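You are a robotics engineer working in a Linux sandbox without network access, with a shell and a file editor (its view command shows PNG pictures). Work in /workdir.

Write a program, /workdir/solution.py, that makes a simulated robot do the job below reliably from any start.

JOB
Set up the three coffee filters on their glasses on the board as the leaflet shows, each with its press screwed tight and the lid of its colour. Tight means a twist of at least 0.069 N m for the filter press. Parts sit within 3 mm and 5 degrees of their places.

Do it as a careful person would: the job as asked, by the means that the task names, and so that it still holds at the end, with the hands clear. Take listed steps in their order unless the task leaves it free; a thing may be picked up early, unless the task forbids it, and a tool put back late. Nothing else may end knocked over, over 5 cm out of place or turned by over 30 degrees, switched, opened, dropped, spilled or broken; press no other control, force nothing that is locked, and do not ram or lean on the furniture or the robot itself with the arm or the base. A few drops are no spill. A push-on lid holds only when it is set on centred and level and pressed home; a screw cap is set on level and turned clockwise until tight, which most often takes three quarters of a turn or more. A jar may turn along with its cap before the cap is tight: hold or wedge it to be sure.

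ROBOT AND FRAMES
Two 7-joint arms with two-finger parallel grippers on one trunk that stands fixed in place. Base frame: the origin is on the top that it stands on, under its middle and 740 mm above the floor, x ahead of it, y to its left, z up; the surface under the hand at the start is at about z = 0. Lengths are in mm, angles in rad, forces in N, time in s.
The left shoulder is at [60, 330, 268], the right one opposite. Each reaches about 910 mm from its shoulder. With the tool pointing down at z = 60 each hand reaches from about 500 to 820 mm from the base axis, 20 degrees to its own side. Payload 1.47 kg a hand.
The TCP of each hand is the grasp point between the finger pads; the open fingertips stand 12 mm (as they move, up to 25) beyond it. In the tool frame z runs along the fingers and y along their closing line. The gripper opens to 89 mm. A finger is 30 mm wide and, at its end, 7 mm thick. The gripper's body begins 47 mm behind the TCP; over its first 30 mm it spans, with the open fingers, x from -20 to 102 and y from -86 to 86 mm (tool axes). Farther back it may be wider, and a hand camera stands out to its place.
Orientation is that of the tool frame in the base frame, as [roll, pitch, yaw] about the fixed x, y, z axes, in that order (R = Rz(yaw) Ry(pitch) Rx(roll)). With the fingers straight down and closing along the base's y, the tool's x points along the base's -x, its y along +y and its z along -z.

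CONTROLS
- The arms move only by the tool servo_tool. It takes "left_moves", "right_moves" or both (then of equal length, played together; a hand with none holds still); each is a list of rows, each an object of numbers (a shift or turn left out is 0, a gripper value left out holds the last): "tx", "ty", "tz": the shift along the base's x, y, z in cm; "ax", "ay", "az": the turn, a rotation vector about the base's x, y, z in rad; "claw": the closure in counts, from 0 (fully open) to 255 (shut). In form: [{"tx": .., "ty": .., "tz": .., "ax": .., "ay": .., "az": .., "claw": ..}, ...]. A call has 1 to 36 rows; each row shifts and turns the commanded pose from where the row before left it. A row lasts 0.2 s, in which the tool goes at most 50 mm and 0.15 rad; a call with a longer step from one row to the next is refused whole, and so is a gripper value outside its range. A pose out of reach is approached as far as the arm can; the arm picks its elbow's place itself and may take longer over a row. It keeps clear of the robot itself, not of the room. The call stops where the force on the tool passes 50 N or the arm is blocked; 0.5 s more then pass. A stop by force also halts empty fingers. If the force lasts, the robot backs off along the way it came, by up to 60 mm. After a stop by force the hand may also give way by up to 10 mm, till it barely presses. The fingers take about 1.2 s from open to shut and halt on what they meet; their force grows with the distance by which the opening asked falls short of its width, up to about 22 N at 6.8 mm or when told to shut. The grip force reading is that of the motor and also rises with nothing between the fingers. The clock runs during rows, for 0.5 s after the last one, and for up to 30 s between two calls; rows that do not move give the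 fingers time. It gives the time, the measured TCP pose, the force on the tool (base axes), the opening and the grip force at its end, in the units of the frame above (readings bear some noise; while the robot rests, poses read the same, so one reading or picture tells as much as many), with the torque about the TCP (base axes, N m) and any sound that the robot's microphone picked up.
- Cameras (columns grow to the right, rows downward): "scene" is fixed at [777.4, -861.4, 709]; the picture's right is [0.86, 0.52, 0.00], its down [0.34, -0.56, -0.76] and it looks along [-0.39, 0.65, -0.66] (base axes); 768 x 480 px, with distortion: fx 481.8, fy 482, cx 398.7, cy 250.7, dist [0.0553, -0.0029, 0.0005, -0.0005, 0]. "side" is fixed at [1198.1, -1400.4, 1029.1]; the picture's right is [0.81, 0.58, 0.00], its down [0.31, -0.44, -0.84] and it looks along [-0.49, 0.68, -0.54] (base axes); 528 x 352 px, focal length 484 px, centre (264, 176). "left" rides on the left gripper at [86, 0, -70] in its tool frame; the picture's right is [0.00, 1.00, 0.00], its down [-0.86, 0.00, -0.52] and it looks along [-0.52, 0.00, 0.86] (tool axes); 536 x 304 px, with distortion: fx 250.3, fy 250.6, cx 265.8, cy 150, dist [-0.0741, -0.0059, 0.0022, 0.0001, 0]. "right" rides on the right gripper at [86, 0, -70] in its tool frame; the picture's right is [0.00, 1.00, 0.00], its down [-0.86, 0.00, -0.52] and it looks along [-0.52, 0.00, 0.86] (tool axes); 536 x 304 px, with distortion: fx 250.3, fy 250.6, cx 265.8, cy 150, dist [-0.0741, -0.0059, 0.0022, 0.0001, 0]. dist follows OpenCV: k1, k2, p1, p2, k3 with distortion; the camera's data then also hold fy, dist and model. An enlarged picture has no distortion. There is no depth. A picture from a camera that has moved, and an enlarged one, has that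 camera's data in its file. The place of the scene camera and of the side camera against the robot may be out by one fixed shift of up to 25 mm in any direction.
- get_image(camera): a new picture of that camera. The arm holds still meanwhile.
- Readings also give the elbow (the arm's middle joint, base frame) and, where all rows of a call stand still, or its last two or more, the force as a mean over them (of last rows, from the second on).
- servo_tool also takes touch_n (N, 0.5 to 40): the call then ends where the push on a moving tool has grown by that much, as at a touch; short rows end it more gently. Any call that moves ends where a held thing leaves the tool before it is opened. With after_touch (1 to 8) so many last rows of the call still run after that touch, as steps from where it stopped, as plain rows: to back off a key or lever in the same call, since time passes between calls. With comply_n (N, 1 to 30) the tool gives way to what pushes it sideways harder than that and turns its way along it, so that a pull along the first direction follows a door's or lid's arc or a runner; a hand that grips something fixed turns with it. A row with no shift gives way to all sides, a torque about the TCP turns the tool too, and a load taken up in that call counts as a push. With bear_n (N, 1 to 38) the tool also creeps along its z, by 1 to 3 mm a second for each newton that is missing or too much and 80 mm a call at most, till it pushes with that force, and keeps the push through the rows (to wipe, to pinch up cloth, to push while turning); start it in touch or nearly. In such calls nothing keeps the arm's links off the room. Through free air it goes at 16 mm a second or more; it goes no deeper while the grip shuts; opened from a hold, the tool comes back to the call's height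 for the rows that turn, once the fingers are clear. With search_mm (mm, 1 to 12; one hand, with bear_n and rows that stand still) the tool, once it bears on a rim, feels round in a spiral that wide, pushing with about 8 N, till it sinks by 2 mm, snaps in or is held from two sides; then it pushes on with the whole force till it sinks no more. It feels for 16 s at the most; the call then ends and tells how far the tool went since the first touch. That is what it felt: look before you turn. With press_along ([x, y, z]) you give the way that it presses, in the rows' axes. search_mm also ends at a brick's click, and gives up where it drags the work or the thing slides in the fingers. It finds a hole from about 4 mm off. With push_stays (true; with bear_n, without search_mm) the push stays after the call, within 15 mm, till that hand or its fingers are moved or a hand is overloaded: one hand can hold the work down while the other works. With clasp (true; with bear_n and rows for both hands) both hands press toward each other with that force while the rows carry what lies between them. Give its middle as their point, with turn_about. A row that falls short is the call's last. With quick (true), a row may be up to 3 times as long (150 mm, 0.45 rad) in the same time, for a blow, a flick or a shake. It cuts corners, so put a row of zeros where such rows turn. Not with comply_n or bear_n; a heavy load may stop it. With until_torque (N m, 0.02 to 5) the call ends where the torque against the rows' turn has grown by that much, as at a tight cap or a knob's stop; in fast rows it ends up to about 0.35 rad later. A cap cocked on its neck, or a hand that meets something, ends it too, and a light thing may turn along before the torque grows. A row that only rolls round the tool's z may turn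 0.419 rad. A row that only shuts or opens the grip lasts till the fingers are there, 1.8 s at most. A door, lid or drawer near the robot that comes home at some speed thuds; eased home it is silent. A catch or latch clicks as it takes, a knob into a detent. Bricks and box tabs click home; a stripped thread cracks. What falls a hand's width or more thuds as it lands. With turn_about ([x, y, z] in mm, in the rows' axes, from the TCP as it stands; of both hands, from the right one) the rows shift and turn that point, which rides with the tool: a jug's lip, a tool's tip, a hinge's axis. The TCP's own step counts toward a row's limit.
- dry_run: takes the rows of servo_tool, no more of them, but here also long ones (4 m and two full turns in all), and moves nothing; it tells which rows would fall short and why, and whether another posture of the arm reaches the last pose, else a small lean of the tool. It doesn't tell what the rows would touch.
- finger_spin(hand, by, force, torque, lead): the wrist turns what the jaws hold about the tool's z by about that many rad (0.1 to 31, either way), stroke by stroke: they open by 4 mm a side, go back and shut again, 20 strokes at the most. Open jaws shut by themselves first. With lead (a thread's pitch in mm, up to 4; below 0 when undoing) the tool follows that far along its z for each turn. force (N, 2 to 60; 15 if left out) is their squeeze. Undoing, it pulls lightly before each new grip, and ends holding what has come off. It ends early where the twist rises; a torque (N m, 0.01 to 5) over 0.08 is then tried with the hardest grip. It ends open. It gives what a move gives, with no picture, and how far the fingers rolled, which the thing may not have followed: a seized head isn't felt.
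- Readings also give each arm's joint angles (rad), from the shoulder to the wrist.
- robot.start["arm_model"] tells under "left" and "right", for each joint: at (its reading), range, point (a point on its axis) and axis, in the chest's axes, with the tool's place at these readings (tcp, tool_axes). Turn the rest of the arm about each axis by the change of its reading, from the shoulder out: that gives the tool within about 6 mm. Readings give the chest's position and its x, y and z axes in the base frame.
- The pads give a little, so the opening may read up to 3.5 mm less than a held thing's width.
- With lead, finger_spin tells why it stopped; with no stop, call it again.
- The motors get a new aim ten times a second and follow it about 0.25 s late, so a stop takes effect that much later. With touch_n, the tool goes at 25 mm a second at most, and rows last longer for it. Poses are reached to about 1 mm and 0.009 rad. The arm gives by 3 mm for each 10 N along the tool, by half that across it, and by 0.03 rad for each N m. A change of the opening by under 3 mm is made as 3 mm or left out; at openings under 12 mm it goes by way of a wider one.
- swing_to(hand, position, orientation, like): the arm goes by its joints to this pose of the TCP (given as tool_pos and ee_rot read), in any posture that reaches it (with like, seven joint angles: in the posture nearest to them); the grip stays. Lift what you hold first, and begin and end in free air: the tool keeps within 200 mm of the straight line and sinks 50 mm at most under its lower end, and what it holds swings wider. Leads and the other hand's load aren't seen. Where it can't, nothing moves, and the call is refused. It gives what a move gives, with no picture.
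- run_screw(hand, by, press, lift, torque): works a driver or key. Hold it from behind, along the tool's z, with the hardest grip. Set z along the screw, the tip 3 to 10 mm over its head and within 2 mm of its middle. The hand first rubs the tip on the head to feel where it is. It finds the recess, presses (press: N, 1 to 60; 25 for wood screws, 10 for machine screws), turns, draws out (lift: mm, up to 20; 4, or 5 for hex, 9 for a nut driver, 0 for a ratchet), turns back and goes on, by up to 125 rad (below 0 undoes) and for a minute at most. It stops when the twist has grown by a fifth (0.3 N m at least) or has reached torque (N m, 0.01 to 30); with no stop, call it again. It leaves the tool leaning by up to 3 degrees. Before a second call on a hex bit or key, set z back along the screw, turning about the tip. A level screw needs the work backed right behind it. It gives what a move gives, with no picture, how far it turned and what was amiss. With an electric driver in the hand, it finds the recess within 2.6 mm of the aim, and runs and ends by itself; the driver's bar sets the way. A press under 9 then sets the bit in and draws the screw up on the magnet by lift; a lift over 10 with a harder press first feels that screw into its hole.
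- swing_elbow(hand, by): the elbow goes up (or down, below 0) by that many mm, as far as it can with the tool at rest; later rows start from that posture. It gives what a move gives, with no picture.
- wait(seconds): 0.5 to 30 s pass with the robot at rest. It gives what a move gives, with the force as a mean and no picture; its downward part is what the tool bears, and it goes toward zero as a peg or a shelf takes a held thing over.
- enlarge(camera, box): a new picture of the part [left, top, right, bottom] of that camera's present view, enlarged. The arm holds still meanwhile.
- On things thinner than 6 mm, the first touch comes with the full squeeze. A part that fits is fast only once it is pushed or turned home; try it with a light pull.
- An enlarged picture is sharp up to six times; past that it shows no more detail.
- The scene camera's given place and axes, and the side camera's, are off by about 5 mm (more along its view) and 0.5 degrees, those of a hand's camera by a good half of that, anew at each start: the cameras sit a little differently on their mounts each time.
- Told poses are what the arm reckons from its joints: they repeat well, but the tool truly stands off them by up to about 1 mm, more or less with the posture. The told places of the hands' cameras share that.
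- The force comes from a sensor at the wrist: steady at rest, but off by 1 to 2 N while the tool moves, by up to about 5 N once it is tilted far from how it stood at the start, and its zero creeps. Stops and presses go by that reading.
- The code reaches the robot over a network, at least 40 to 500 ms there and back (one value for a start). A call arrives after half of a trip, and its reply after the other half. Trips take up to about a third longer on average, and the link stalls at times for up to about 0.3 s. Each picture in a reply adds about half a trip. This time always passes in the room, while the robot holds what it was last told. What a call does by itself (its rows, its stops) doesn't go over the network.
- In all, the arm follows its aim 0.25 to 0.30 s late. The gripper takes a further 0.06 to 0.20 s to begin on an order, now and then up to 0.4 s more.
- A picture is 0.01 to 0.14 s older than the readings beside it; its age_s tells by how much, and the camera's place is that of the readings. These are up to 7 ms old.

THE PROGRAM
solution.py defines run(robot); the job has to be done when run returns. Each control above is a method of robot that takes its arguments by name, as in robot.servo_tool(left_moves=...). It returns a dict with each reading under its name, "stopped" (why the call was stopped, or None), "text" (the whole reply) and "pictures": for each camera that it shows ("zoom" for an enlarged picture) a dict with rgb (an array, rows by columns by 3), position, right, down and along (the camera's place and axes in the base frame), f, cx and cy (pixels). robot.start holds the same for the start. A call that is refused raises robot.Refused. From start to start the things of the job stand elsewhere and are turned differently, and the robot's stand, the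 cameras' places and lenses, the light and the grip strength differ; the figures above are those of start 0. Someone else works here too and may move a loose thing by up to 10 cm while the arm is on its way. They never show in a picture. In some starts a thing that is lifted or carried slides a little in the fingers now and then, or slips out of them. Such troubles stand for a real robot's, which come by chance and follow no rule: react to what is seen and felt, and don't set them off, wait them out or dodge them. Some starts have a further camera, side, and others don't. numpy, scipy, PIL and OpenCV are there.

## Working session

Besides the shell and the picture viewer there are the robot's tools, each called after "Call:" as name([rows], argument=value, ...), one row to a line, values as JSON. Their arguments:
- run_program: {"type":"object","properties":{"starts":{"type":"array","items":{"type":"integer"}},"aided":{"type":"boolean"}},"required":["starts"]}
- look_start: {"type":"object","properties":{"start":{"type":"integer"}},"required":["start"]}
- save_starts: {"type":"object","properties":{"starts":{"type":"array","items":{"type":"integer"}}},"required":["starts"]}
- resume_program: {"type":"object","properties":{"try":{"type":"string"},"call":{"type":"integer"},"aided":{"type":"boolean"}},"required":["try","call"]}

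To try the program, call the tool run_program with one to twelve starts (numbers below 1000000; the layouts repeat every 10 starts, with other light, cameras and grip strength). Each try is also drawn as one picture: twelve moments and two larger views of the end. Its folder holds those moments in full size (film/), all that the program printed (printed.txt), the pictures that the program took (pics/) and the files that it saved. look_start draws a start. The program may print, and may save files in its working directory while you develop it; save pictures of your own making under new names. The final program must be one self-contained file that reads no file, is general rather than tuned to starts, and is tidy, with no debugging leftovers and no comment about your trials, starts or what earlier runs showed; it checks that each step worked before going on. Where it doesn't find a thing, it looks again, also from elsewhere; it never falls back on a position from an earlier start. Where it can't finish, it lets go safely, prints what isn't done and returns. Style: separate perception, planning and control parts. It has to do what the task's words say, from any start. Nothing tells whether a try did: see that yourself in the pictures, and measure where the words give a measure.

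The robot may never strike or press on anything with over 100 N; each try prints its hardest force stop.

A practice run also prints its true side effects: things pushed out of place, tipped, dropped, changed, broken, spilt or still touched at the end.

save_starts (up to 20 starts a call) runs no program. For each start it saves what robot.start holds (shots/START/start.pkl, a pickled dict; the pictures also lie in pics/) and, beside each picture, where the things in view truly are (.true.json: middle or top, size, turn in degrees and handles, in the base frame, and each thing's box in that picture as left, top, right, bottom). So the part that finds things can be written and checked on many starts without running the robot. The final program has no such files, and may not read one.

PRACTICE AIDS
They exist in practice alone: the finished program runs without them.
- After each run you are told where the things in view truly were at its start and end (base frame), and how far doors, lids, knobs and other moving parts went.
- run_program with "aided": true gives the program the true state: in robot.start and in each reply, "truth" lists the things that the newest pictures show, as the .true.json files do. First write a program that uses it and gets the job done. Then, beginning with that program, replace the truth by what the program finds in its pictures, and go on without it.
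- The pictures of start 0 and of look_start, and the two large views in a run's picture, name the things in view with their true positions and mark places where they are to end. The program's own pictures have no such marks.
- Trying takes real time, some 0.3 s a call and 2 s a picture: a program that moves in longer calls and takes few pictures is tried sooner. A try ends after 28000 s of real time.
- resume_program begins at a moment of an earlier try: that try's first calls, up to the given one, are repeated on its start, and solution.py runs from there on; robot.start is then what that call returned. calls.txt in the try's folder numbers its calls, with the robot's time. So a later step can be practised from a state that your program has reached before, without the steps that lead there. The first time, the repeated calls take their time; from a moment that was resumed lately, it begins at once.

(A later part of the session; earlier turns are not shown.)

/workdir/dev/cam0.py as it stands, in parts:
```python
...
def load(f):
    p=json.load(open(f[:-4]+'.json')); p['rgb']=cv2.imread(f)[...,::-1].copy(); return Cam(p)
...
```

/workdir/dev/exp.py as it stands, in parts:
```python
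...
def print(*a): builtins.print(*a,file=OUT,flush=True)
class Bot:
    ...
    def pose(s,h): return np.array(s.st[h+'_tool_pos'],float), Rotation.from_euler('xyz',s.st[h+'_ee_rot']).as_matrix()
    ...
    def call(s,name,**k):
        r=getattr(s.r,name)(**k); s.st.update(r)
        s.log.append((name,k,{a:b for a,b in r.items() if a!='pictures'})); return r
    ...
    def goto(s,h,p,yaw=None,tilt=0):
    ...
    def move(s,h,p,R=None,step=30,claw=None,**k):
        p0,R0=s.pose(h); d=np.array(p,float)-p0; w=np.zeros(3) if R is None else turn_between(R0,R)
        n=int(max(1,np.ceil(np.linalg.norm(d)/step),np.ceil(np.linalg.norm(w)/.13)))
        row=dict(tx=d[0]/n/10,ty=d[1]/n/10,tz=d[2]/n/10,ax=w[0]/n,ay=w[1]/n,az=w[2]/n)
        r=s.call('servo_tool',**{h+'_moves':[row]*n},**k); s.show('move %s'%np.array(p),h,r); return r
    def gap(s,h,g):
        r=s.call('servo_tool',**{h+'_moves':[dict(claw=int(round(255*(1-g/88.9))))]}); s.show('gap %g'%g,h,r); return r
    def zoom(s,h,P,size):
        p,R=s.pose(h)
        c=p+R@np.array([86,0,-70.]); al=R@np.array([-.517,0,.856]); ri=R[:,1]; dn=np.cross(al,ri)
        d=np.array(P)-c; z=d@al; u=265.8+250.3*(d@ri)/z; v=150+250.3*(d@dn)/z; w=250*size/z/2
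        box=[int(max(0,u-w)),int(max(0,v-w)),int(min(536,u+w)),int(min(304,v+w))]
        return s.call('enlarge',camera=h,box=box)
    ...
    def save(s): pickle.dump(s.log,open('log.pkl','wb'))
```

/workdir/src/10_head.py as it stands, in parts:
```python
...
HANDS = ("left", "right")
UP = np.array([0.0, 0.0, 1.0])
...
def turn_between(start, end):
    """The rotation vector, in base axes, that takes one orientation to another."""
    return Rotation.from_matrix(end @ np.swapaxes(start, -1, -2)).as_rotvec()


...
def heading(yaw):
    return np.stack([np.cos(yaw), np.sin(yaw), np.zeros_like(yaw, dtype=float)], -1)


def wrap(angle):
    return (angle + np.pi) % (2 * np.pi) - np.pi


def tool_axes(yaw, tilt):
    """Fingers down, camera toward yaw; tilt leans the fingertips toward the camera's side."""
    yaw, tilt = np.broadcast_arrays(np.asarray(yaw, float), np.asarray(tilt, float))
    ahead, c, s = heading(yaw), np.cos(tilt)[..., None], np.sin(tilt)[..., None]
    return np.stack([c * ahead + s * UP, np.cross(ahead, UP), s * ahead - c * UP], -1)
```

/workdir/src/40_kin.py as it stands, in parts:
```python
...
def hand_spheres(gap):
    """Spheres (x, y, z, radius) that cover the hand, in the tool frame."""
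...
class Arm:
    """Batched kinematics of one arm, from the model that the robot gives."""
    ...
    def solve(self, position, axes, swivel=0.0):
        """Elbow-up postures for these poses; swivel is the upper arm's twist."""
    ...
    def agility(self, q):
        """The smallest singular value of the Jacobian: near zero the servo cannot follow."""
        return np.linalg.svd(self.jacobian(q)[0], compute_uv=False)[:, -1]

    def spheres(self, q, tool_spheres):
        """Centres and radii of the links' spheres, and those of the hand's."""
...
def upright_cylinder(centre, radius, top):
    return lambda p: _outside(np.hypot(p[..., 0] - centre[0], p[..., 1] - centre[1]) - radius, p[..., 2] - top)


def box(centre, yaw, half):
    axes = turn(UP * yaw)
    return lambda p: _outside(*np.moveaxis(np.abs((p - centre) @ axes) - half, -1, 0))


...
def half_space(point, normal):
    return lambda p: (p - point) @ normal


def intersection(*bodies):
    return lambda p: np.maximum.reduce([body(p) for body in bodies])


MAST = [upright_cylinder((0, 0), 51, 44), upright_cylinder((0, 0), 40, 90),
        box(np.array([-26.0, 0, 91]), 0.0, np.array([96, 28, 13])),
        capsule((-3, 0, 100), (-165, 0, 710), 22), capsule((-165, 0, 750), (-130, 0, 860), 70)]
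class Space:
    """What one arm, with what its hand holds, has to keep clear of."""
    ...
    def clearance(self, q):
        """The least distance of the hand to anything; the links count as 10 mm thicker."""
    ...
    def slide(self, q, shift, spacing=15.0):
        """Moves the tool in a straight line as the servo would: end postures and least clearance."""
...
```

```bash
cd /workdir && cat dev/exp.py && cat dev/cam0.py && cat dev/e5.py && cat tmp/mont.py
```

```text
import time, pickle
np.set_printoptions(precision=2, suppress=True, linewidth=200)
import builtins
OUT=open('out.txt','w')
def print(*a): builtins.print(*a,file=OUT,flush=True)
class Bot:
    def __init__(s,robot):
        s.r=robot; s.st=dict(robot.start); s.log=[]
        s.model=robot.start.get('arm_model') or ARM_MODEL
        s.arms={h:Arm(s.model[h],np.array([0,0,268.])) for h in HANDS}
        s.T=TRUTH0 if 'TRUTH0' in globals() else robot.start['truth']; s.extra=[]; s.load={h:None for h in HANDS}
    def pose(s,h): return np.array(s.st[h+'_tool_pos'],float), Rotation.from_euler('xyz',s.st[h+'_ee_rot']).as_matrix()
    def q(s,h): return np.array(s.st[h+'_joint angles'])
    def call(s,name,**k):
        r=getattr(s.r,name)(**k); s.st.update(r)
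        s.log.append((name,k,{a:b for a,b in r.items() if a!='pictures'})); return r
    def show(s,tag,h,r):
        print(len(s.log),tag,h,'p',s.st[h+'_tool_pos'],'F',s.st[h+'_ft_force'],'T',s.st[h+'_wrist_torque'],'gap',s.st[h+'_finger_gap'],s.st[h+'_grip_force'],'t',s.st['time_s'],r['stopped'] or '',[l for l in r['text'].split('\n') if not l.startswith(('left','right','chest','time_s'))])
    def space(s,h):
        B=list(MAST)+[half_space(np.zeros(3),UP)]+s.extra
        for t in s.T:
            c=np.array(t['centre']); y=np.radians(t['yaw'])
            if t['name']=='leaflet':
                back=heading(np.array(y+np.pi/2)); B.append(intersection(box(c,y,np.array([212,98,135])),half_space(c*[1,1,0]-98*back,-back*.883+UP*.469)))
            elif t['name']=='serving board': B.append(box(c,y,np.array([150,50,14])))
            else: B.append(upright_cylinder(c,t['size'][0]/2,t['size'][2]))
        o=HANDS[h=='left']; (L,lr),(H,hr)=s.arms[o].spheres(s.q(o)[None],hand_spheres(88.9))
        C=np.vstack([L[0],H[0][:5],s.pose(o)[0]]); r=np.r_[lr,hr[:5],55]
        B.append(lambda p:(np.linalg.norm(p[...,None,:]-C,axis=-1)-r).min(-1)); B.append(upright_cylinder(s.arms[o].shoulder,64,335))
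        return Space(s.arms[h],B,s.st[h+'_finger_gap'],s.load[h])
    def goto(s,h,p,yaw=None,tilt=0):
        a=s.arms[h]; p=np.array(p,float)
        if yaw is None: yaw=np.arctan2(*(p-a.shoulder)[1::-1])
        R=tool_axes(yaw,tilt); sp=s.space(h); sw=np.array([0,.5,-.5,1,-1])
        q,ok=a.solve(np.tile(p,(5,1)),np.tile(R,(5,1,1)),sw); c=np.where(ok,np.minimum(sp.clearance(q),30)-3*abs(sw),-99); q=q[c.argmax()]
        assert c.max()>0,(c,ok)
        path=sp.route(s.q(h),q); assert path is not None
        for w in path:
            P,Q=a.pose(w) if w is not path[-1] else (p,R)
            r=s.call('swing_to',hand=h,position=P.tolist(),orientation=Rotation.from_matrix(Q).as_euler('xyz').tolist(),like=w.tolist())
        s.show('goto %s n=%d'%(p,len(path)),h,r); return R
    def look(s,h,P,dist,yaws,tilt):
        for yaw in yaws:
            R=tool_axes(yaw,tilt); p=np.array(P)-dist*R@np.array([-.517,0,.856])-R@CAMERA_IN_TOOL
            try: return s.goto(h,p,yaw,tilt)
            except AssertionError as e: print('no look',yaw,e)
    def move(s,h,p,R=None,step=30,claw=None,**k):
        p0,R0=s.pose(h); d=np.array(p,float)-p0; w=np.zeros(3) if R is None else turn_between(R0,R)
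        n=int(max(1,np.ceil(np.linalg.norm(d)/step),np.ceil(np.linalg.norm(w)/.13)))
        row=dict(tx=d[0]/n/10,ty=d[1]/n/10,tz=d[2]/n/10,ax=w[0]/n,ay=w[1]/n,az=w[2]/n)
        r=s.call('servo_tool',**{h+'_moves':[row]*n},**k); s.show('move %s'%np.array(p),h,r); return r
    def gap(s,h,g):
        r=s.call('servo_tool',**{h+'_moves':[dict(claw=int(round(255*(1-g/88.9))))]}); s.show('gap %g'%g,h,r); return r
    def zoom(s,h,P,size):
        p,R=s.pose(h)
        c=p+R@np.array([86,0,-70.]); al=R@np.array([-.517,0,.856]); ri=R[:,1]; dn=np.cross(al,ri)
        d=np.array(P)-c; z=d@al; u=265.8+250.3*(d@ri)/z; v=150+250.3*(d@dn)/z; w=250*size/z/2
        box=[int(max(0,u-w)),int(max(0,v-w)),int(min(536,u+w)),int(min(304,v+w))]
        return s.call('enlarge',camera=h,box=box)
    def truth(s):
        for t in s.st.get('truth',[]): print('   ',{k:v for k,v in t.items() if k not in('size',)})
    def save(s): pickle.dump(s.log,open('log.pkl','wb'))
import numpy as np, cv2, json, pickle
np.set_printoptions(precision=2, suppress=True, linewidth=200)
class Cam:
    def __init__(s,p):
        s.rgb=p['rgb']; s.pos=np.array(p['position'],float); R=np.array([p['right'],p['down'],p['along']],float)
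        U,_,V=np.linalg.svd(R); s.R=U@V
        s.f=np.array([p['f'],p.get('fy',p['f'])]); s.c=np.array([p['cx'],p['cy']]); s.d=np.array(p.get('dist',np.zeros(5)),float)
        s.K=np.array([[s.f[0],0,s.c[0]],[0,s.f[1],s.c[1]],[0,0,1]])
    def proj(s,P):
        X=(np.asarray(P,float)-s.pos)@s.R.T; z=np.maximum(X[...,2],1); x=X[...,0]/z; y=X[...,1]/z
        r=np.minimum(x*x+y*y,2.2); k1,k2,p1,p2,k3=s.d; g=1+k1*r+k2*r*r+k3*r**3
        return np.stack([x*g+2*p1*x*y+p2*(r+2*x*x),y*g+p1*(r+2*y*y)+2*p2*x*y],-1)*s.f+s.c
    def ray(s,uv):
        n=cv2.undistortPoints(np.array(uv,float).reshape(-1,1,2),s.K,s.d).reshape(-1,2)
        d=np.c_[n,np.ones(len(n))]@s.R
        return d/np.linalg.norm(d,axis=1)[:,None]
    def onz(s,uv,z=0):
        d=s.ray(uv); return s.pos+d*((z-s.pos[2])/d[:,2])[:,None]
def load(f):
    p=json.load(open(f[:-4]+'.json')); p['rgb']=cv2.imread(f)[...,::-1].copy(); return Cam(p)
def tri(obs):
    A=np.zeros((3,3)); b=np.zeros(3)
    for c,uv in obs:
        d=c.ray([uv])[0]; M=np.eye(3)-np.outer(d,d); A+=M; b+=M@c.pos
    return np.linalg.solve(A,b)
def ortho(c,x0,x1,y0,y1,res,z=0):
    X,Y=np.meshgrid(np.arange(x0,x1,res),np.arange(y1,y0,-res))
    uv=c.proj(np.stack([X,Y,X*0+z],-1)).astype(np.float32)
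    return cv2.remap(c.rgb,uv[...,0],uv[...,1],cv2.INTER_LINEAR)
def run(robot):
    b=Bot(robot); A=np.array; h='right'
    ring=A([453.6,25.4,0.])
    def state():
        b.call('get_image',camera=h); T=[t for t in b.st['truth'] if np.linalg.norm((A(t['centre'])-ring)[:2])<10]; print('      ',[(t['centre'][:2],t['yaw']) for t in T][1:],'rel',(T[3]['yaw']-T[2]['yaw']+180)%360-180,'tool yaw %.1f'%np.degrees(b.st['right_ee_rot'][2]))
    try:
        for F in (12,20,26,32):
            r=b.call('servo_tool',right_moves=[dict()]*4,bear_n=F); b.show('bear',h,r)
            for i in range(3):
                r=b.call('servo_tool',right_moves=[dict(az=-.04)]*6+[dict()]*3,bear_n=F); b.show('turn',h,r)
            state()
        r=b.call('servo_tool',right_moves=[dict()]*4,bear_n=38); b.show('bear',h,r)
        for i in range(12):
            r=b.call('servo_tool',right_moves=[dict(az=.02)]*2+[dict()]*3,bear_n=38); b.show('undo',h,r)
            if i%3==2: state()
    finally:
        b.save()
import sys, numpy as np, cv2
def mont(files,cols,scale=1.0,out='tmp/m.png',labels=None):
    ims=[cv2.imread(f) if isinstance(f,str) else f for f in files]
    h=max(i.shape[0] for i in ims); w=max(i.shape[1] for i in ims)
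    rows=(len(ims)+cols-1)//cols
    M=np.zeros((rows*h,cols*w,3),np.uint8)
    for k,i in enumerate(ims):
        i=i.copy()
        if labels: cv2.putText(i,str(labels[k]),(4,18),0,0.6,(0,255,255),2)
        M[k//cols*h:k//cols*h+i.shape[0],k%cols*w:k%cols*w+i.shape[1]]=i
    if scale!=1: M=cv2.resize(M,None,fx=scale,fy=scale,interpolation=cv2.INTER_AREA if scale<1 else cv2.INTER_CUBIC)
    cv2.imwrite(out,M)
if __name__=='__main__':
    mont(sys.argv[4:],int(sys.argv[2]),float(sys.argv[3]),sys.argv[1],[f.split('/')[-1][:-4] for f in sys.argv[4:]])
```

View /workdir/start0/pics/000_scene.png

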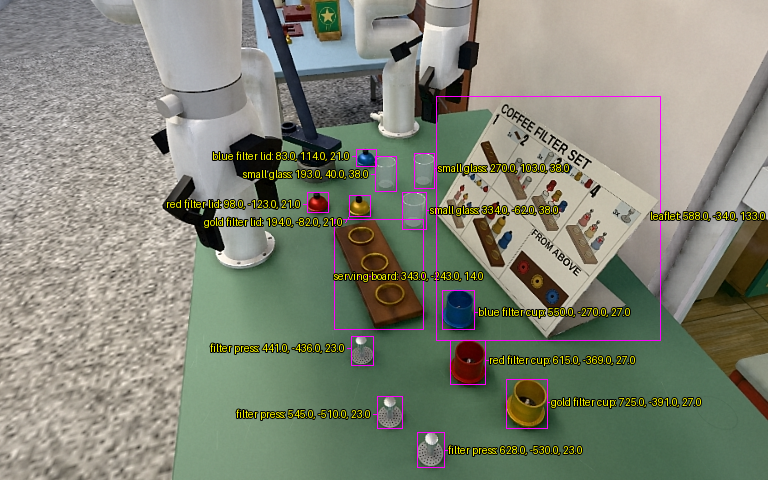

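```bash
cd /workdir && cat > dev/layouts.py <<'E'
import json,glob,pickle,numpy as np,cv2
def truth(n):
    T={}
    for f in sorted(glob.glob(f'shots/{n}/pics/*.true.json')):
        d=json.load(open(f))
        L=d if isinstance(d,list) else d.get('things',d)
        for t in L:
            T[(t['name'],tuple(np.round(t['centre'])))]=t
    return list(T.values())
if __name__=='__main__':
    ims=[]
    for n in range(10):
        T=truth(n); im=np.full((480,380,3),255,np.uint8); s=.3
        P=lambda p:(int((p[0]+200)*s),int((800-p[1])*s))
        for t in T:
            c=np.array(t['centre']); y=np.radians(t['yaw'])
            if t['name'] in('leaflet','serving board'):
                h=np.array(t['size'][:2])/2; R=np.array([[np.cos(y),-np.sin(y)],[np.sin(y),np.cos(y)]])
                pts=[P(c[:2]+R@(h*k)) for k in([1,1],[1,-1],[-1,-1],[-1,1])]
                cv2.polylines(im,[np.array(pts)],True,(0,0,0) if t['name']=='leaflet' else (0,60,140),1)
            else:
                col=(0,0,255) if 'red' in t['name'] else (255,0,0) if 'blue' in t['name'] else (0,180,220) if 'gold' in t['name'] else (120,120,120) if 'press' in t['name'] else (0,160,0)
                cv2.circle(im,P(c),int(t['size'][0]/2*s),col,-1 if 'lid' in t['name'] else 2)
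        for c,r in(((60,330),64),((60,-330),64),((0,0),50)): cv2.circle(im,P(c),int(r*s),(0,0,0),-1)
        cv2.putText(im,str(n),(5,20),0,.7,(0,0,0),2); cv2.rectangle(im,(0,0),(379,479),(0,0,0),1); ims.append(im)
        print(n,len(T),[(t['name'],t['centre'],t['yaw']) for t in T if t['name'] in('leaflet','serving board')])
    cv2.imwrite('tmp/lay.png',np.vstack([np.hstack(ims[:5]),np.hstack(ims[5:])]))
E
python3 dev/layouts.py; head -c 700 shots/0/pics/000_scene.true.json; ls shots/0/pics shots/1/pics
```

```text
0 14 [('serving board', [343.0, -243.0, 14.0], -39.0), ('leaflet', [588.0, -34.0, 133.0], -34.0)]
1 14 [('serving board', [401.0, 47.0, 14.0], 173.0), ('leaflet', [515.0, -332.0, 133.0], -178.0)]
2 14 [('serving board', [383.0, -20.0, 14.0], -180.0), ('leaflet', [507.0, -324.0, 133.0], -165.0)]
3 14 [('serving board', [454.0, 25.0, 14.0], 174.0), ('leaflet', [500.0, -335.0, 133.0], -180.0)]
4 14 [('serving board', [382.0, 43.0, 14.0], -175.0), ('leaflet', [387.0, -338.0, 133.0], -174.0)]
5 14 [('serving board', [396.0, -35.0, 14.0], -155.0), ('leaflet', [439.0, -325.0, 133.0], -178.0)]
6 14 [('serving board', [292.0, 297.0, 14.0], -150.0), ('leaflet', [436.0, 61.0, 133.0], -135.0)]
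7 13 [('serving board', [359.0, 198.0, 14.0], -134.0), ('leaflet', [576.0, 49.0, 133.0], -146.0)]
8 14 [('serving board', [381.0, 206.0, 14.0], -156.0), ('leaflet', [647.0, 63.0, 133.0], -132.0)]
9 14 [('serving board', [332.0, -185.0, 14.0], -82.0), ('leaflet', [636.0, -188.0, 133.0], -87.0)]
{"time_s": 0.0, "things": [{"name": "serving board", "centre": [343.0, -243.0, 14.0], "size": [300.0, 100.0, 28.0], "yaw": -39.0, "tilt": 0, "foot_top_z": [0.0, 28.0], "box": [334, 219, 423, 329]}, {"name": "small glass", "centre": [334.0, -62.0, 38.0], "size": [54.0, 54.0, 75.0], "yaw": -46.0, "tilt": 0, "foot_top_z": [0.0, 75.0], "box": [402, 192, 426, 229]}, {"name": "red filter cup", "centre": [615.0, -369.0, 27.0], "size": [60.0, 60.0, 54.0], "yaw": -44.0, "tilt": 0, "foot_top_z": [0.0, 54.0], "box": [450, 340, 485, 384]}, {"name": "red filter lid", "centre": [98.0, -123.0, 21.0], "size": [52.0, 52.0, 41.0], "yaw": -18.0, "tilt": 0, "foot_top_z": [0.0, 41.0], "box": [307, 192, 328, 212]shots/0/pics:
000_left.json
000_left.png
000_left.true.json
000_right.json
000_right.png
000_right.true.json
000_scene.json
000_scene.png
000_scene.true.json
000_side.json
000_side.png
000_side.true.json

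shots/1/pics:
000_left.json
000_left.png
000_left.true.json
000_right.json
000_right.png
000_right.true.json
000_scene.json
000_scene.png
000_scene.true.json
000_side.json
000_side.png
000_side.true.json
```

View /workdir/tmp/lay.png

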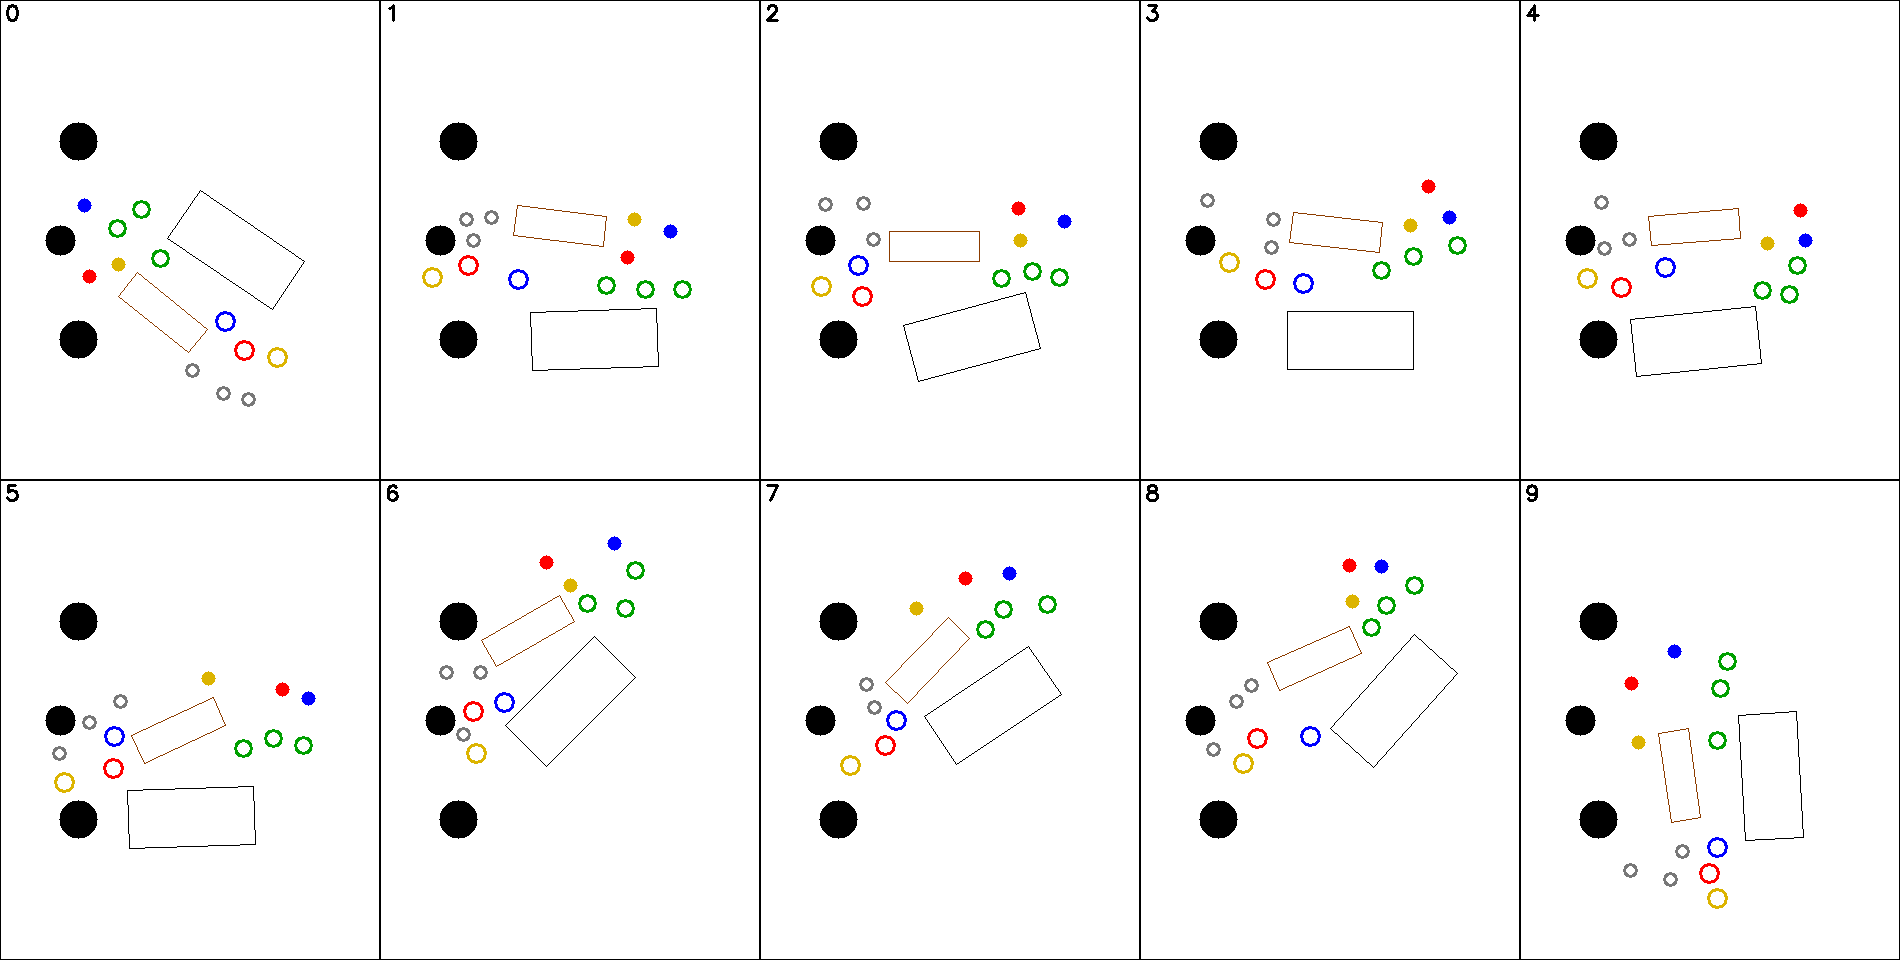

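```bash
cd /workdir && cat > dev/feas.py <<'E'
import sys,pickle,time
exec(open('src/10_head.py').read()); exec(open('src/40_kin.py').read())
sys.path.insert(0,'dev'); from layouts import truth
np.set_printoptions(precision=2,suppress=True,linewidth=200)
st=pickle.load(open('shots/0/start.pkl','rb'))
arms={h:Arm(st['arm_model'][h],np.array([0,0,268.])) for h in HANDS}
print(arms['left'].lower,arms['left'].upper); print(arms['left'].points-arms['left'].shoulder,arms['left'].axes,arms['left'].tcp-arms['left'].shoulder)
def bodies(T,rings,skip):
    B=list(MAST)+[half_space(np.zeros(3),UP)]
    for t in T:
        c=np.array(t['centre']); y=np.radians(t['yaw'])
        if t['name']=='leaflet':
            back=heading(np.array(y+np.pi/2)); B.append(intersection(box(c,y,np.array([212,98,135])),half_space(c*[1,1,0]-98*back,-back*.883+UP*.469)))
        elif t['name']=='serving board': B.append(box(c,y,np.array([150,50,14])))
        elif 'lid' in t['name'] or 'press' in t['name']: B.append(upright_cylinder(c,t['size'][0]/2,t['size'][2]))
    for i,r in enumerate(rings):
        B.append(upright_cylinder(r,30,98))
        if i!=skip: B+= [upright_cylinder(r,24.5,143),upright_cylinder(r,10,160)]
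    return B
for n in range(10):
    T=truth(n); b=[t for t in T if t['name']=='serving board'][0]; y=np.radians(b['yaw'])
    rings=[np.array(b['centre'])*[1,1,0]+k*90*heading(np.array(y)) for k in(-1,0,1)]
    for i,r in enumerate(rings):
        B=bodies(T,rings,i); out=[]
        for h in HANDS:
            o=HANDS[h=='left']; a=arms[h]
            D,TI,SW=[x.ravel() for x in np.meshgrid(np.radians(np.arange(0,360,10)),np.radians([-85,-75,-65,-55,-45,45,55,65,75,85]),[0,.5,-.5,1,-1,1.5,-1.5],indexing='ij')]
            R=tool_axes(np.where(TI>0,D,D+np.pi),TI); P=r+[0,0,124]-8*R[:,:,2]
            q,ok=a.solve(P,R,SW); q,R,D,TI,SW=q[ok],R[ok],D[ok],TI[ok],SW[ok]
            if not len(q): out.append((h,'none')); continue
            sp=Space(a,B+[upright_cylinder(arms[o].shoulder,64,335)],62)
            _,c=sp.slide(q,-60*R[:,:,2],30); ok=(c>1)&(a.agility(q)>.03); q,R,D,TI,SW,c=q[ok],R[ok],D[ok],TI[ok],SW[ok],c[ok]
            if not len(q): out.append((h,'blocked')); continue
            (L,lr),(H,hr)=a.spheres(q,hand_spheres(48)); C=np.concatenate([L,H],1); cr=np.r_[lr,hr]
            yaws=np.radians(np.arange(0,360,15)); best=(0,)
            for sw in (0,.6,-.6):
                q2,ok2=arms[o].solve(np.tile(r+[0,0,173],(24,1)),tool_axes(yaws,0),sw)
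                c2=Space(arms[o],B+[upright_cylinder(a.shoulder,64,335)],32).clearance(q2); ok2&=c2>1
                (L2,lr2),(H2,hr2)=arms[o].spheres(q2,hand_spheres(32)); C2=np.concatenate([L2,H2],1); cr2=np.r_[lr2,hr2]
                d=np.array([(np.linalg.norm(C[:,:,None]-C2[k],axis=-1)-cr[:,None]-cr2).min((1,2)) for k in range(24)]).T
                free=(d>6)&ok2
                run=np.zeros(len(q),int); cur=np.zeros(len(q),int)
                for k in list(range(24))*2: cur=np.where(free[:,k],cur+1,0); run=np.maximum(run,cur)
                run=np.minimum(run,24); k=np.argmax(run+c*.01)
                if run[k]>best[0]: best=(run[k]*1,'dir %d tilt %d sw %.1f c %.0f'%(np.degrees(wrap(D[k]-y)),np.degrees(TI[k]),SW[k],c[k]),'n>=8: %d'%(run>=8).sum(),'tilts',sorted(set(np.degrees(TI[run>=8]).round().astype(int).tolist())))
            out.append((h,)+best)
        print(n,i,*[' '.join(map(str,x)) for x in out],sep=' | ',flush=True)
E
time python3 dev/feas.py
```

```text
[-3.05 -2.02 -3.05 -0.05 -3.05 -1.66 -3.05] [3.05 2.06 3.05 3.16 3.05 3.11 3.05]
[[   0.      0.      0.  ]
 [   0.      0.      0.  ]
 [  -0.     -0.04  293.02]
 [  52.51   -0.05  293.07]
 [ -25.01   -0.03  635.54]
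 [ -25.01   -0.03  635.54]
 [-101.06    0.05  732.53]] [[ 0.  0. -1.]
 [-0.  1.  0.]
 [ 0.  0. -1.]
 [ 0.  1. -0.]
 [ 0. -0. -1.]
 [ 0.  1. -0.]
 [ 0. -0. -1.]] [-101.12    0.01  882.33]
0 | 0 | left 23 dir -50 tilt -85 sw 1.0 c 2 n>=8: 8 tilts [-85, -75] | right 22 dir -30 tilt -75 sw -1.0 c 7 n>=8: 4 tilts [-75]
0 | 1 | left 0 | right 23 dir 99 tilt -85 sw 0.0 c 6 n>=8: 7 tilts [-85]
0 | 2 | left 1 dir -90 tilt -65 sw -0.5 c 3 n>=8: 0 tilts [] | right 0
1 | 0 | left 23 dir 77 tilt -85 sw 0.0 c 10 n>=8: 57 tilts [-85, -75] | right 14 dir -73 tilt -75 sw -0.5 c 9 n>=8: 18 tilts [-75]
1 | 1 | left 23 dir 86 tilt -85 sw -0.5 c 10 n>=8: 18 tilts [-85, -75] | right 1 dir -83 tilt -65 sw -1.0 c 5 n>=8: 0 tilts []
1 | 2 | left 23 dir 86 tilt -85 sw 0.5 c 10 n>=8: 29 tilts [-85, -75] | right 21 dir 167 tilt -75 sw 0.0 c 5 n>=8: 5 tilts [-75]
2 | 0 | left 23 dir 80 tilt -85 sw -1.0 c 10 n>=8: 52 tilts [-85, -75] | right 1 dir -29 tilt -65 sw 0.5 c 9 n>=8: 0 tilts []
2 | 1 | left 23 dir 90 tilt -85 sw 1.5 c 10 n>=8: 15 tilts [-85, -75] | right 23 dir 99 tilt -85 sw -0.5 c 4 n>=8: 3 tilts [-85, -75]
2 | 2 | left 23 dir 90 tilt -85 sw 1.0 c 10 n>=8: 11 tilts [-85, -75] | right 22 dir 130 tilt -75 sw 0.0 c 2 n>=8: 5 tilts [-75]
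3 | 0 | left 23 dir 76 tilt -85 sw -1.0 c 10 n>=8: 52 tilts [-85, -75] | right 13 dir -63 tilt -75 sw -0.5 c 6 n>=8: 7 tilts [-75]
3 | 1 | left 23 dir 86 tilt -85 sw 0.0 c 10 n>=8: 16 tilts [-85, -75] | right 1 dir -83 tilt -65 sw -1.0 c 6 n>=8: 0 tilts []
3 | 2 | left 23 dir 86 tilt -85 sw -0.5 c 10 n>=8: 38 tilts [-85, -75] | right 22 dir 145 tilt -75 sw 0.5 c 2 n>=8: 8 tilts [-75]
4 | 0 | left 23 dir 75 tilt -85 sw 0.0 c 10 n>=8: 54 tilts [-85, -75] | right 23 dir -55 tilt -85 sw 0.0 c 4 n>=8: 17 tilts [-85, -75]
4 | 1 | left 23 dir 85 tilt -85 sw 1.5 c 10 n>=8: 7 tilts [-85, -75] | right 13 dir -85 tilt -75 sw -1.0 c 9 n>=8: 1 tilts [-75]
4 | 2 | left 23 dir 85 tilt -85 sw 1.5 c 10 n>=8: 10 tilts [-85, -75] | right 23 dir 155 tilt -85 sw 1.0 c 2 n>=8: 2 tilts [-85, -75]
5 | 0 | left 23 dir 85 tilt -85 sw 1.5 c 10 n>=8: 52 tilts [-85, -75] | right 23 dir 95 tilt -85 sw 0.0 c 10 n>=8: 19 tilts [-85, -75]
5 | 1 | left 23 dir 85 tilt -85 sw 1.0 c 10 n>=8: 5 tilts [-85, -75] | right 23 dir 85 tilt -85 sw 0.0 c 10 n>=8: 5 tilts [-85, -75]
5 | 2 | left 23 dir 175 tilt -85 sw 0.5 c 8 n>=8: 13 tilts [-85, -75] | right 23 dir 85 tilt -85 sw -0.5 c 10 n>=8: 9 tilts [-85, -75]
6 | 0 | left 0 | right 0
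6 | 1 | left 23 dir 90 tilt -85 sw 0.0 c 10 n>=8: 23 tilts [-85, -75] | right 0
6 | 2 | left 15 dir -140 tilt -75 sw -1.0 c 7 n>=8: 1 tilts [-75] | right 1 dir -140 tilt -65 sw -0.5 c 9 n>=8: 0 tilts []
7 | 0 | left 23 dir 64 tilt -85 sw -0.5 c 10 n>=8: 72 tilts [-85, -75] | right 0
7 | 1 | left 0 | right 0
7 | 2 | left 23 dir -166 tilt -85 sw -0.5 c 6 n>=8: 5 tilts [-85, -75] | right 23 dir -155 tilt -85 sw 1.0 c 3 n>=8: 11 tilts [-85, -75]
8 | 0 | left 23 dir 86 tilt -85 sw -0.5 c 10 n>=8: 56 tilts [-85, -75] | right 0
8 | 1 | left 23 dir 86 tilt -85 sw 0.0 c 10 n>=8: 15 tilts [-85, -75] | right 1 dir -94 tilt -65 sw 1.5 c 9 n>=8: 0 tilts []
8 | 2 | left 23 dir 86 tilt -85 sw 0.5 c 10 n>=8: 20 tilts [-85, -75] | right 23 dir -114 tilt -85 sw 1.0 c 10 n>=8: 18 tilts [-85, -75]
9 | 0 | left 23 dir -8 tilt -85 sw 1.5 c 8 n>=8: 36 tilts [-85, -75] | right 23 dir 12 tilt -85 sw -0.5 c 7 n>=8: 12 tilts [-85, -75]
9 | 1 | left 23 dir 81 tilt -85 sw 0.5 c 7 n>=8: 2 tilts [-85] | right 0
9 | 2 | left 0 | right 23 dir -167 tilt -85 sw 1.5 c 7 n>=8: 37 tilts [-85, -75]
real	2m4.287s
user	1m52.998s
sys	0m6.679s
```

```bash
cd /workdir && ls tmp | head -80; for r in runs/*; do echo $r $(ls $r/pics | wc -l) $(wc -l < $r/calls.txt); done; cat dev/e3.py | head -60
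```

```text
a.png
b.png
lay.png
mont.py
t.py
runs/002_start3 24 8
runs/003_start3 8
runs/004_start3 30 37
runs/005_start3 26 41
runs/006_start3 12 10
runs/007_start3 14 13
runs/008_start3 62 82
runs/009_start3 48 60
runs/010_start3 34 87
runs/011_start3 28 109
runs/012_start3 16 144
def run(robot):
    b=Bot(robot); A=np.array
    ring=A([454,25,0.])+90*heading(A(np.radians(174)))*0
    try:
        b.goto('right',[300,-300,420]); 
        def see(P,size=90):
            for h in ('left',):
                b.zoom(h,P,size)
        LOOK=dict(p=[330,130,200],yaw=-1.0,tilt=1.75)
        def carry(P,zg,open_,zplace,name,lo,hi):
            R=b.goto('right',P+UP*150); b.gap('right',open_)
            b.move('right',P+UP*(zg+70),R); b.zoom('right',P+UP*zg/2,100)
            b.move('right',P+UP*zg,R,step=15); b.gap('right',0); b.zoom('right',P+UP*zg/2,100)
            b.move('right',P+UP*200,R)
            R=b.goto('right',[560,-60,330+zg],0.5); 
            for tilt in (-1.03,-1.45):
                C=[560,-60,330+(lo+hi)/2]; b.look('left',C,210,[1.9,1.7,1.5,2.1],tilt); b.zoom('left',C,hi-lo+25)
            b.zoom('right',[560,-60,330+zg/2],100)
            b.look('left',ring+UP*(zplace+20),290,[1.9,1.6,2.2],-.9 if zplace>50 else -.6)
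            R=b.goto('right',ring+UP*(zplace+zg+40),0.8)
            b.move('right',ring+UP*(zplace+zg+15),R)
            b.move('right',ring+UP*(zplace+zg-15),R,step=2,touch_n=3)
            b.zoom('left',ring+UP*(zplace+25),120)
            b.call('wait',seconds=.5); b.show('wait','right',b.st)
            b.gap('right',open_); b.move('right',ring+UP*(zplace+zg+90),R); b.zoom('right',ring+UP*(zplace+zg),90); b.zoom('left',ring+UP*(zplace+25),120)
            b.call('get_image',camera='scene'); print([t for t in b.st['truth'] if name in t['name']])
            b.extra.append(upright_cylinder(ring,30,zplace+hi))
        carry(A([606,-102,0.]),65,85,20,'glass',0,75)
        carry(A([346,-146,0.]),48,85,88,'blue filter cup',0,54)
        carry(A([237,-26,0.]),62,45,108,'press',0,46)
    finally:
        b.save()bash: runs/003_start3/calls.txt: No such file or directory
```

```bash
cd /workdir && cat runs/011_start3/calls.txt | cut -c1-200 | tail -70; cat dev/e4.py
```

```text
40 51.1 s enlarge
41 52.9 s servo_tool
42 54.4 s servo_tool
43 54.5 s enlarge
44 56.3 s servo_tool
45 58.7 s swing_to
46 60.5 s servo_tool
47 63.5 s servo_tool
48 64.6 s wait
49 64.8 s get_image
50 65.0 s enlarge
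51 67.8 s servo_tool
52 67.9 s get_image
53 69.3 s wait
54 70.4 s servo_tool
55 71.3 s servo_tool
56 73.0 s servo_tool
57 74.0 s servo_tool
58 76.7 s servo_tool
59 76.8 s get_image
60 77.8 s servo_tool
61 79.1 s servo_tool
62 80.4 s servo_tool
63 86.1 s servo_tool
64 86.3 s get_image
65 88.0 s servo_tool
66 88.9 s servo_tool
67 91.6 s servo_tool
68 91.8 s get_image
69 92.7 s servo_tool
70 94.2 s servo_tool
71 95.5 s servo_tool
72 101.1 s servo_tool
73 101.3 s get_image
74 103.1 s servo_tool
75 103.9 s servo_tool
76 106.6 s servo_tool
77 106.8 s get_image
78 107.7 s servo_tool
79 109.2 s servo_tool
80 110.5 s servo_tool
81 116.2 s servo_tool
82 116.4 s get_image
83 118.2 s servo_tool
84 119.1 s servo_tool
85 122.1 s servo_tool
86 122.3 s get_image
87 123.4 s servo_tool
88 124.8 s servo_tool
89 126.1 s servo_tool
90 131.8 s servo_tool
91 132.0 s get_image
92 133.8 s servo_tool
93 134.7 s servo_tool
94 137.3 s servo_tool
95 137.5 s get_image
96 138.5 s servo_tool
97 139.9 s servo_tool
98 141.2 s servo_tool
99 150.1 s servo_tool
100 150.3 s get_image
101 152.0 s servo_tool
102 152.9 s servo_tool
103 155.6 s servo_tool
104 155.7 s get_image
105 156.7 s servo_tool
106 158.2 s servo_tool
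107 159.5 s servo_tool
108 168.6 s servo_tool
109 168.7 s get_image
def run(robot):
    b=Bot(robot); A=np.array; h='right'
    ring=A([453.6,25.4,0.])
    def find(name,P):
        b.call('get_image',camera=h); T=[t for t in b.st['truth'] if name in t['name']]
        t=min(T,key=lambda t:np.linalg.norm(A(t['centre'])-P)); print(t); return A(t['centre'])*[1,1,0]
    try:
        b.goto('left',[330,330,420]); 
        def carry(P,zg,open_,zplace,name,hi,release=True):
            R=b.goto(h,P+UP*150); b.gap(h,open_); P=find(name,P)
            b.move(h,P+UP*(zg+70),R); b.zoom(h,P+UP*zg/2,100)
            b.move(h,P+UP*zg,R,step=15); b.gap(h,0); b.zoom(h,P+UP*zg/2,100)
            b.move(h,P+UP*200,R)
            R=b.goto(h,ring+UP*(zplace+zg+50),0.8)
            b.move(h,ring+UP*(zplace+zg+15),R)
            b.move(h,ring+UP*(zplace+zg-15),R,step=2,touch_n=3)
            b.call('wait',seconds=.5); b.show('wait',h,b.st)
            if release:
                b.gap(h,open_); b.move(h,ring+UP*(zplace+zg+90),R); b.zoom(h,ring+UP*(zplace+zg-10),90)
            find(name,ring)
            b.extra.append(upright_cylinder(ring,30,zplace+hi))
        carry(A([606,-102,0.]),65,85,22,'glass',75)
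        carry(A([346,-146,0.]),48,85,91,'blue filter cup',54)
        carry(A([237,-26,0.]),62,45,115,'press',46,False)
        b.zoom(h,ring+UP*130,90)
        def spin(**k):
            r=b.call('finger_spin',hand=h,**k); b.show('spin %s'%k,h,r); print({k:v for k,v in r.items() if not k.startswith(('left','right','chest','text','truth'))})
            b.call('get_image',camera=h); print([(t['name'],t['centre'],t['yaw'],t['foot_top_z'],t['tilt']) for t in b.st['truth'] if np.linalg.norm((A(t['centre'])-ring)[:2])<10])
        for i in range(5): spin(by=3.14,force=15,torque=0.12,lead=1.0)
    finally:
        b.save()
```

```bash
cd /workdir && cat > dev/e6.py <<'E'
def run(robot):
    b=Bot(robot); A=np.array; h='right'; o='left'
    ring=A([453.6,25.4,0.])
    b.T=[t for t in b.T if t['name'] in('leaflet','serving board') or 'lid' in t['name']]
    def dry(hand,p,R):
        p0,R0=b.pose(hand); d=A(p,float)-p0; w=turn_between(R0,R)
        row=dict(tx=d[0]/10,ty=d[1]/10,tz=d[2]/10,ax=w[0],ay=w[1],az=w[2])
        r=robot.dry_run(**{hand+'_moves':[row]}); return r['text'].replace('\n',' | ')[:400]
    try:
        b.gap(h,32); b.move(h,ring+UP*173,tool_axes(-0.1,0)); print(b.q(h))
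        b.gap(o,64)
        D=np.radians(264.)
        R=tool_axes(D+np.pi,np.radians(-80)); b.goto(o,ring+UP*124-110*R[:,2],D+np.pi,np.radians(-80)); print(b.q(o))
        b.call('get_image',camera=o); b.call('get_image',camera='scene')
        for z in (124,98):
            for t in (-85,-75,-65,-55,-45,-35,-25):
                R2=tool_axes(D+np.pi,np.radians(t)); print(z,t,dry(o,ring+UP*z-8*R2[:,2],R2))
        b.move(o,ring+UP*124-50*R[:,2],R,step=15); b.call('get_image',camera=o)
        b.move(o,ring+UP*124-8*R[:,2],R,step=10,touch_n=5); b.call('get_image',camera=o); b.call('get_image',camera=h); b.zoom(h,ring+UP*130,150)
        b.call('get_image',camera='scene')
        for y in np.arange(-2.5,2.6,.5): print(y,dry(h,ring+UP*173,tool_axes(y,0)))
    finally:
        b.save()
E
cat src/10_head.py src/40_kin.py dev/am3.py dev/exp.py dev/e6.py > solution.py
```

```text
(no output)
```

Call:
resume_program(try="009_start3", call=50, aided=true)

```text
start 3: the program ran to its end; ended at 82 s after 38 calls; force stops 0; side effects: none; picture: runs/013_start3/film.png
truly, at the start (base frame, mm): serving board middle [454.0, 25.0, 14.0], turned 174.0 degrees; small glass middle [606.0, -102.0, 38.0], turned 174.0 degrees; red filter cup middle [219.0, -132.0, 27.0], turned -170.0 degrees; red filter lid middle [763.0, 179.0, 21.0], turned 153.0 degrees; small glass middle [712.0, -56.0, 38.0], turned -165.0 degrees; gold filter cup middle [97.0, -76.0, 27.0], turned -175.0 degrees; gold filter lid middle [703.0, 47.0, 21.0], turned 157.0 degrees; small glass middle [857.0, -19.0, 38.0], turned -166.0 degrees; blue filter cup middle [346.0, -146.0, 27.0], turned -180.0 degrees; blue filter lid middle [833.0, 76.0, 21.0], turned -170.0 degrees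; filter press middle [237.0, -26.0, 23.0], turned 168.0 degrees; filter press middle [245.0, 68.0, 23.0], turned -163.0 degrees; filter press middle [25.0, 133.0, 23.0], turned 173.0 degrees; leaflet middle [500.0, -335.0, 133.0], turned -180.0 degrees
truly, at the end (base frame, mm): serving board middle [454.0, 25.0, 14.0], turned 174.0 degrees; small glass middle [454.0, 27.0, 58.0], turned -164.0 degrees; red filter cup middle [219.0, -132.0, 27.0], turned -170.0 degrees; red filter lid middle [763.0, 179.0, 21.0], turned 153.0 degrees; small glass middle [712.0, -56.0, 38.0], turned -165.0 degrees; gold filter cup middle [97.0, -76.0, 27.0], turned -175.0 degrees; gold filter lid middle [703.0, 47.0, 21.0], turned 157.0 degrees; small glass middle [857.0, -19.0, 38.0], turned -166.0 degrees; blue filter cup middle [454.0, 26.0, 116.0], turned -167.0 degrees; blue filter lid middle [833.0, 76.0, 21.0], turned -170.0 degrees; filter press middle [454.0, 26.0, 137.0], turned 154.0 degrees; filter press middle [245.0, 68.0, 23.0], turned -163.0 degrees; filter press middle [25.0, 133.0, 23.0], turned 173.0 degrees; leaflet middle [500.0, -335.0, 133.0], turned -180.0 degrees
```

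```bash
cd /workdir; cat runs/013_start3/out.txt | cut -c1-420; ls runs/013_start3/pics
```

```text
1 gap 32 right p [454.2, 26.0, 175.4] F [-1.0, 0.1, 0.3] T [-0.01, -0.15, 0.0] gap 31.4 0.1 t 66.4  []
2 move [453.6  25.4 173. ] right p [453.2, 25.6, 173.2] F [-0.7, -0.1, 0.1] T [0.01, -0.11, 0.0] gap 31.4 0.0 t 68.5  []
[ 0.79  0.25 -0.06  1.89  0.02  1.    0.82]
3 gap 64 left p [330.2, 329.8, 419.8] F [-0.1, 0.0, 0.1] T [0.01, 0.0, -0.01] gap 64.0 0.1 t 69.9  []
4 goto [464.92 133.14 143.1 ] n=1 left p [465.0, 133.0, 142.9] F [5.6, -2.1, 1.7] T [0.32, 0.11, -0.88] gap 64.0 0.0 t 72.3  []
[-0.06  0.41 -0.03  2.24  1.32  1.52  0.48]
124 -85 every row is in reach
124 -75 every row is in reach
124 -65 every row is in reach
124 -55 every row is in reach
124 -45 every row is in reach
124 -35 every row is in reach
124 -25 every row is in reach
98 -85 every row is in reach
98 -75 every row is in reach
98 -65 every row is in reach
98 -55 every row is in reach
98 -45 every row is in reach
98 -35 every row is in reach
98 -25 every row is in reach
7 move [458.75  74.37 132.68] left p [457.9, 74.2, 132.7] F [5.6, -1.8, 1.5] T [0.27, 0.11, -0.88] gap 64.0 0.1 t 76.7  []
9 move [454.42  33.24 125.39] left p [454.8, 33.7, 124.9] F [6.1, -1.7, 1.6] T [0.29, 0.13, -0.94] gap 64.0 0.1 t 79.3  []
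-2.5 every row is in reach
-2.0 every row is in reach
-1.5 every row is in reach
-1.0 every row is in reach
-0.5 every row is in reach
0.0 every row is in reach
0.5 every row is in reach
1.0 every row is in reach
1.5 every row is in reach
2.0 every row is in reach
2.5 every row is in reach
061_zoom.json
061_zoom.png
067_left.json
067_left.png
068_scene.json
068_scene.png
084_left.json
084_left.png
087_left.json
087_left.png
088_right.json
088_right.png
089_zoom.json
089_zoom.png
090_scene.json
090_scene.png
```

View /workdir/runs/013_start3/film.png

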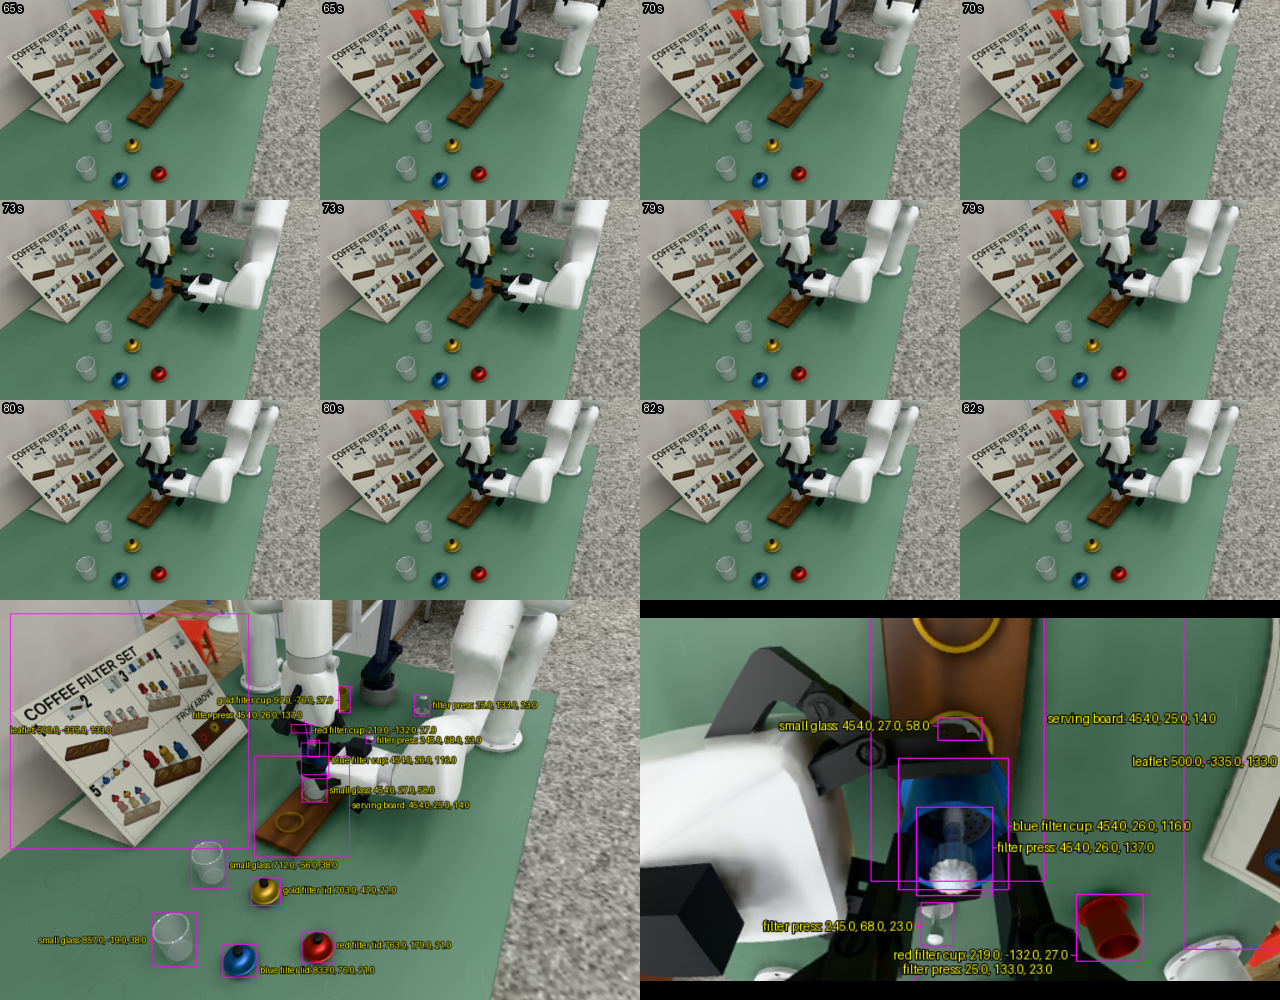

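```bash
cd /workdir && ls runs/013_start3/film; python3 tmp/mont.py tmp/a.png 2 1.5 runs/013_start3/pics/{067_left,084_left,087_left,088_right}.png; python3 - <<'E'
import cv2
im=cv2.imread('runs/013_start3/pics/090_scene.png'); cv2.imwrite('tmp/b.png',cv2.resize(im[40:300,300:640],None,fx=4,fy=4,interpolation=cv2.INTER_CUBIC))
E
```

```text
00_65s.png
01_65s.png
02_70s.png
03_70s.png
04_73s.png
05_73s.png
06_79s.png
07_79s.png
08_80s.png
09_80s.png
10_82s.png
11_82s.png
```

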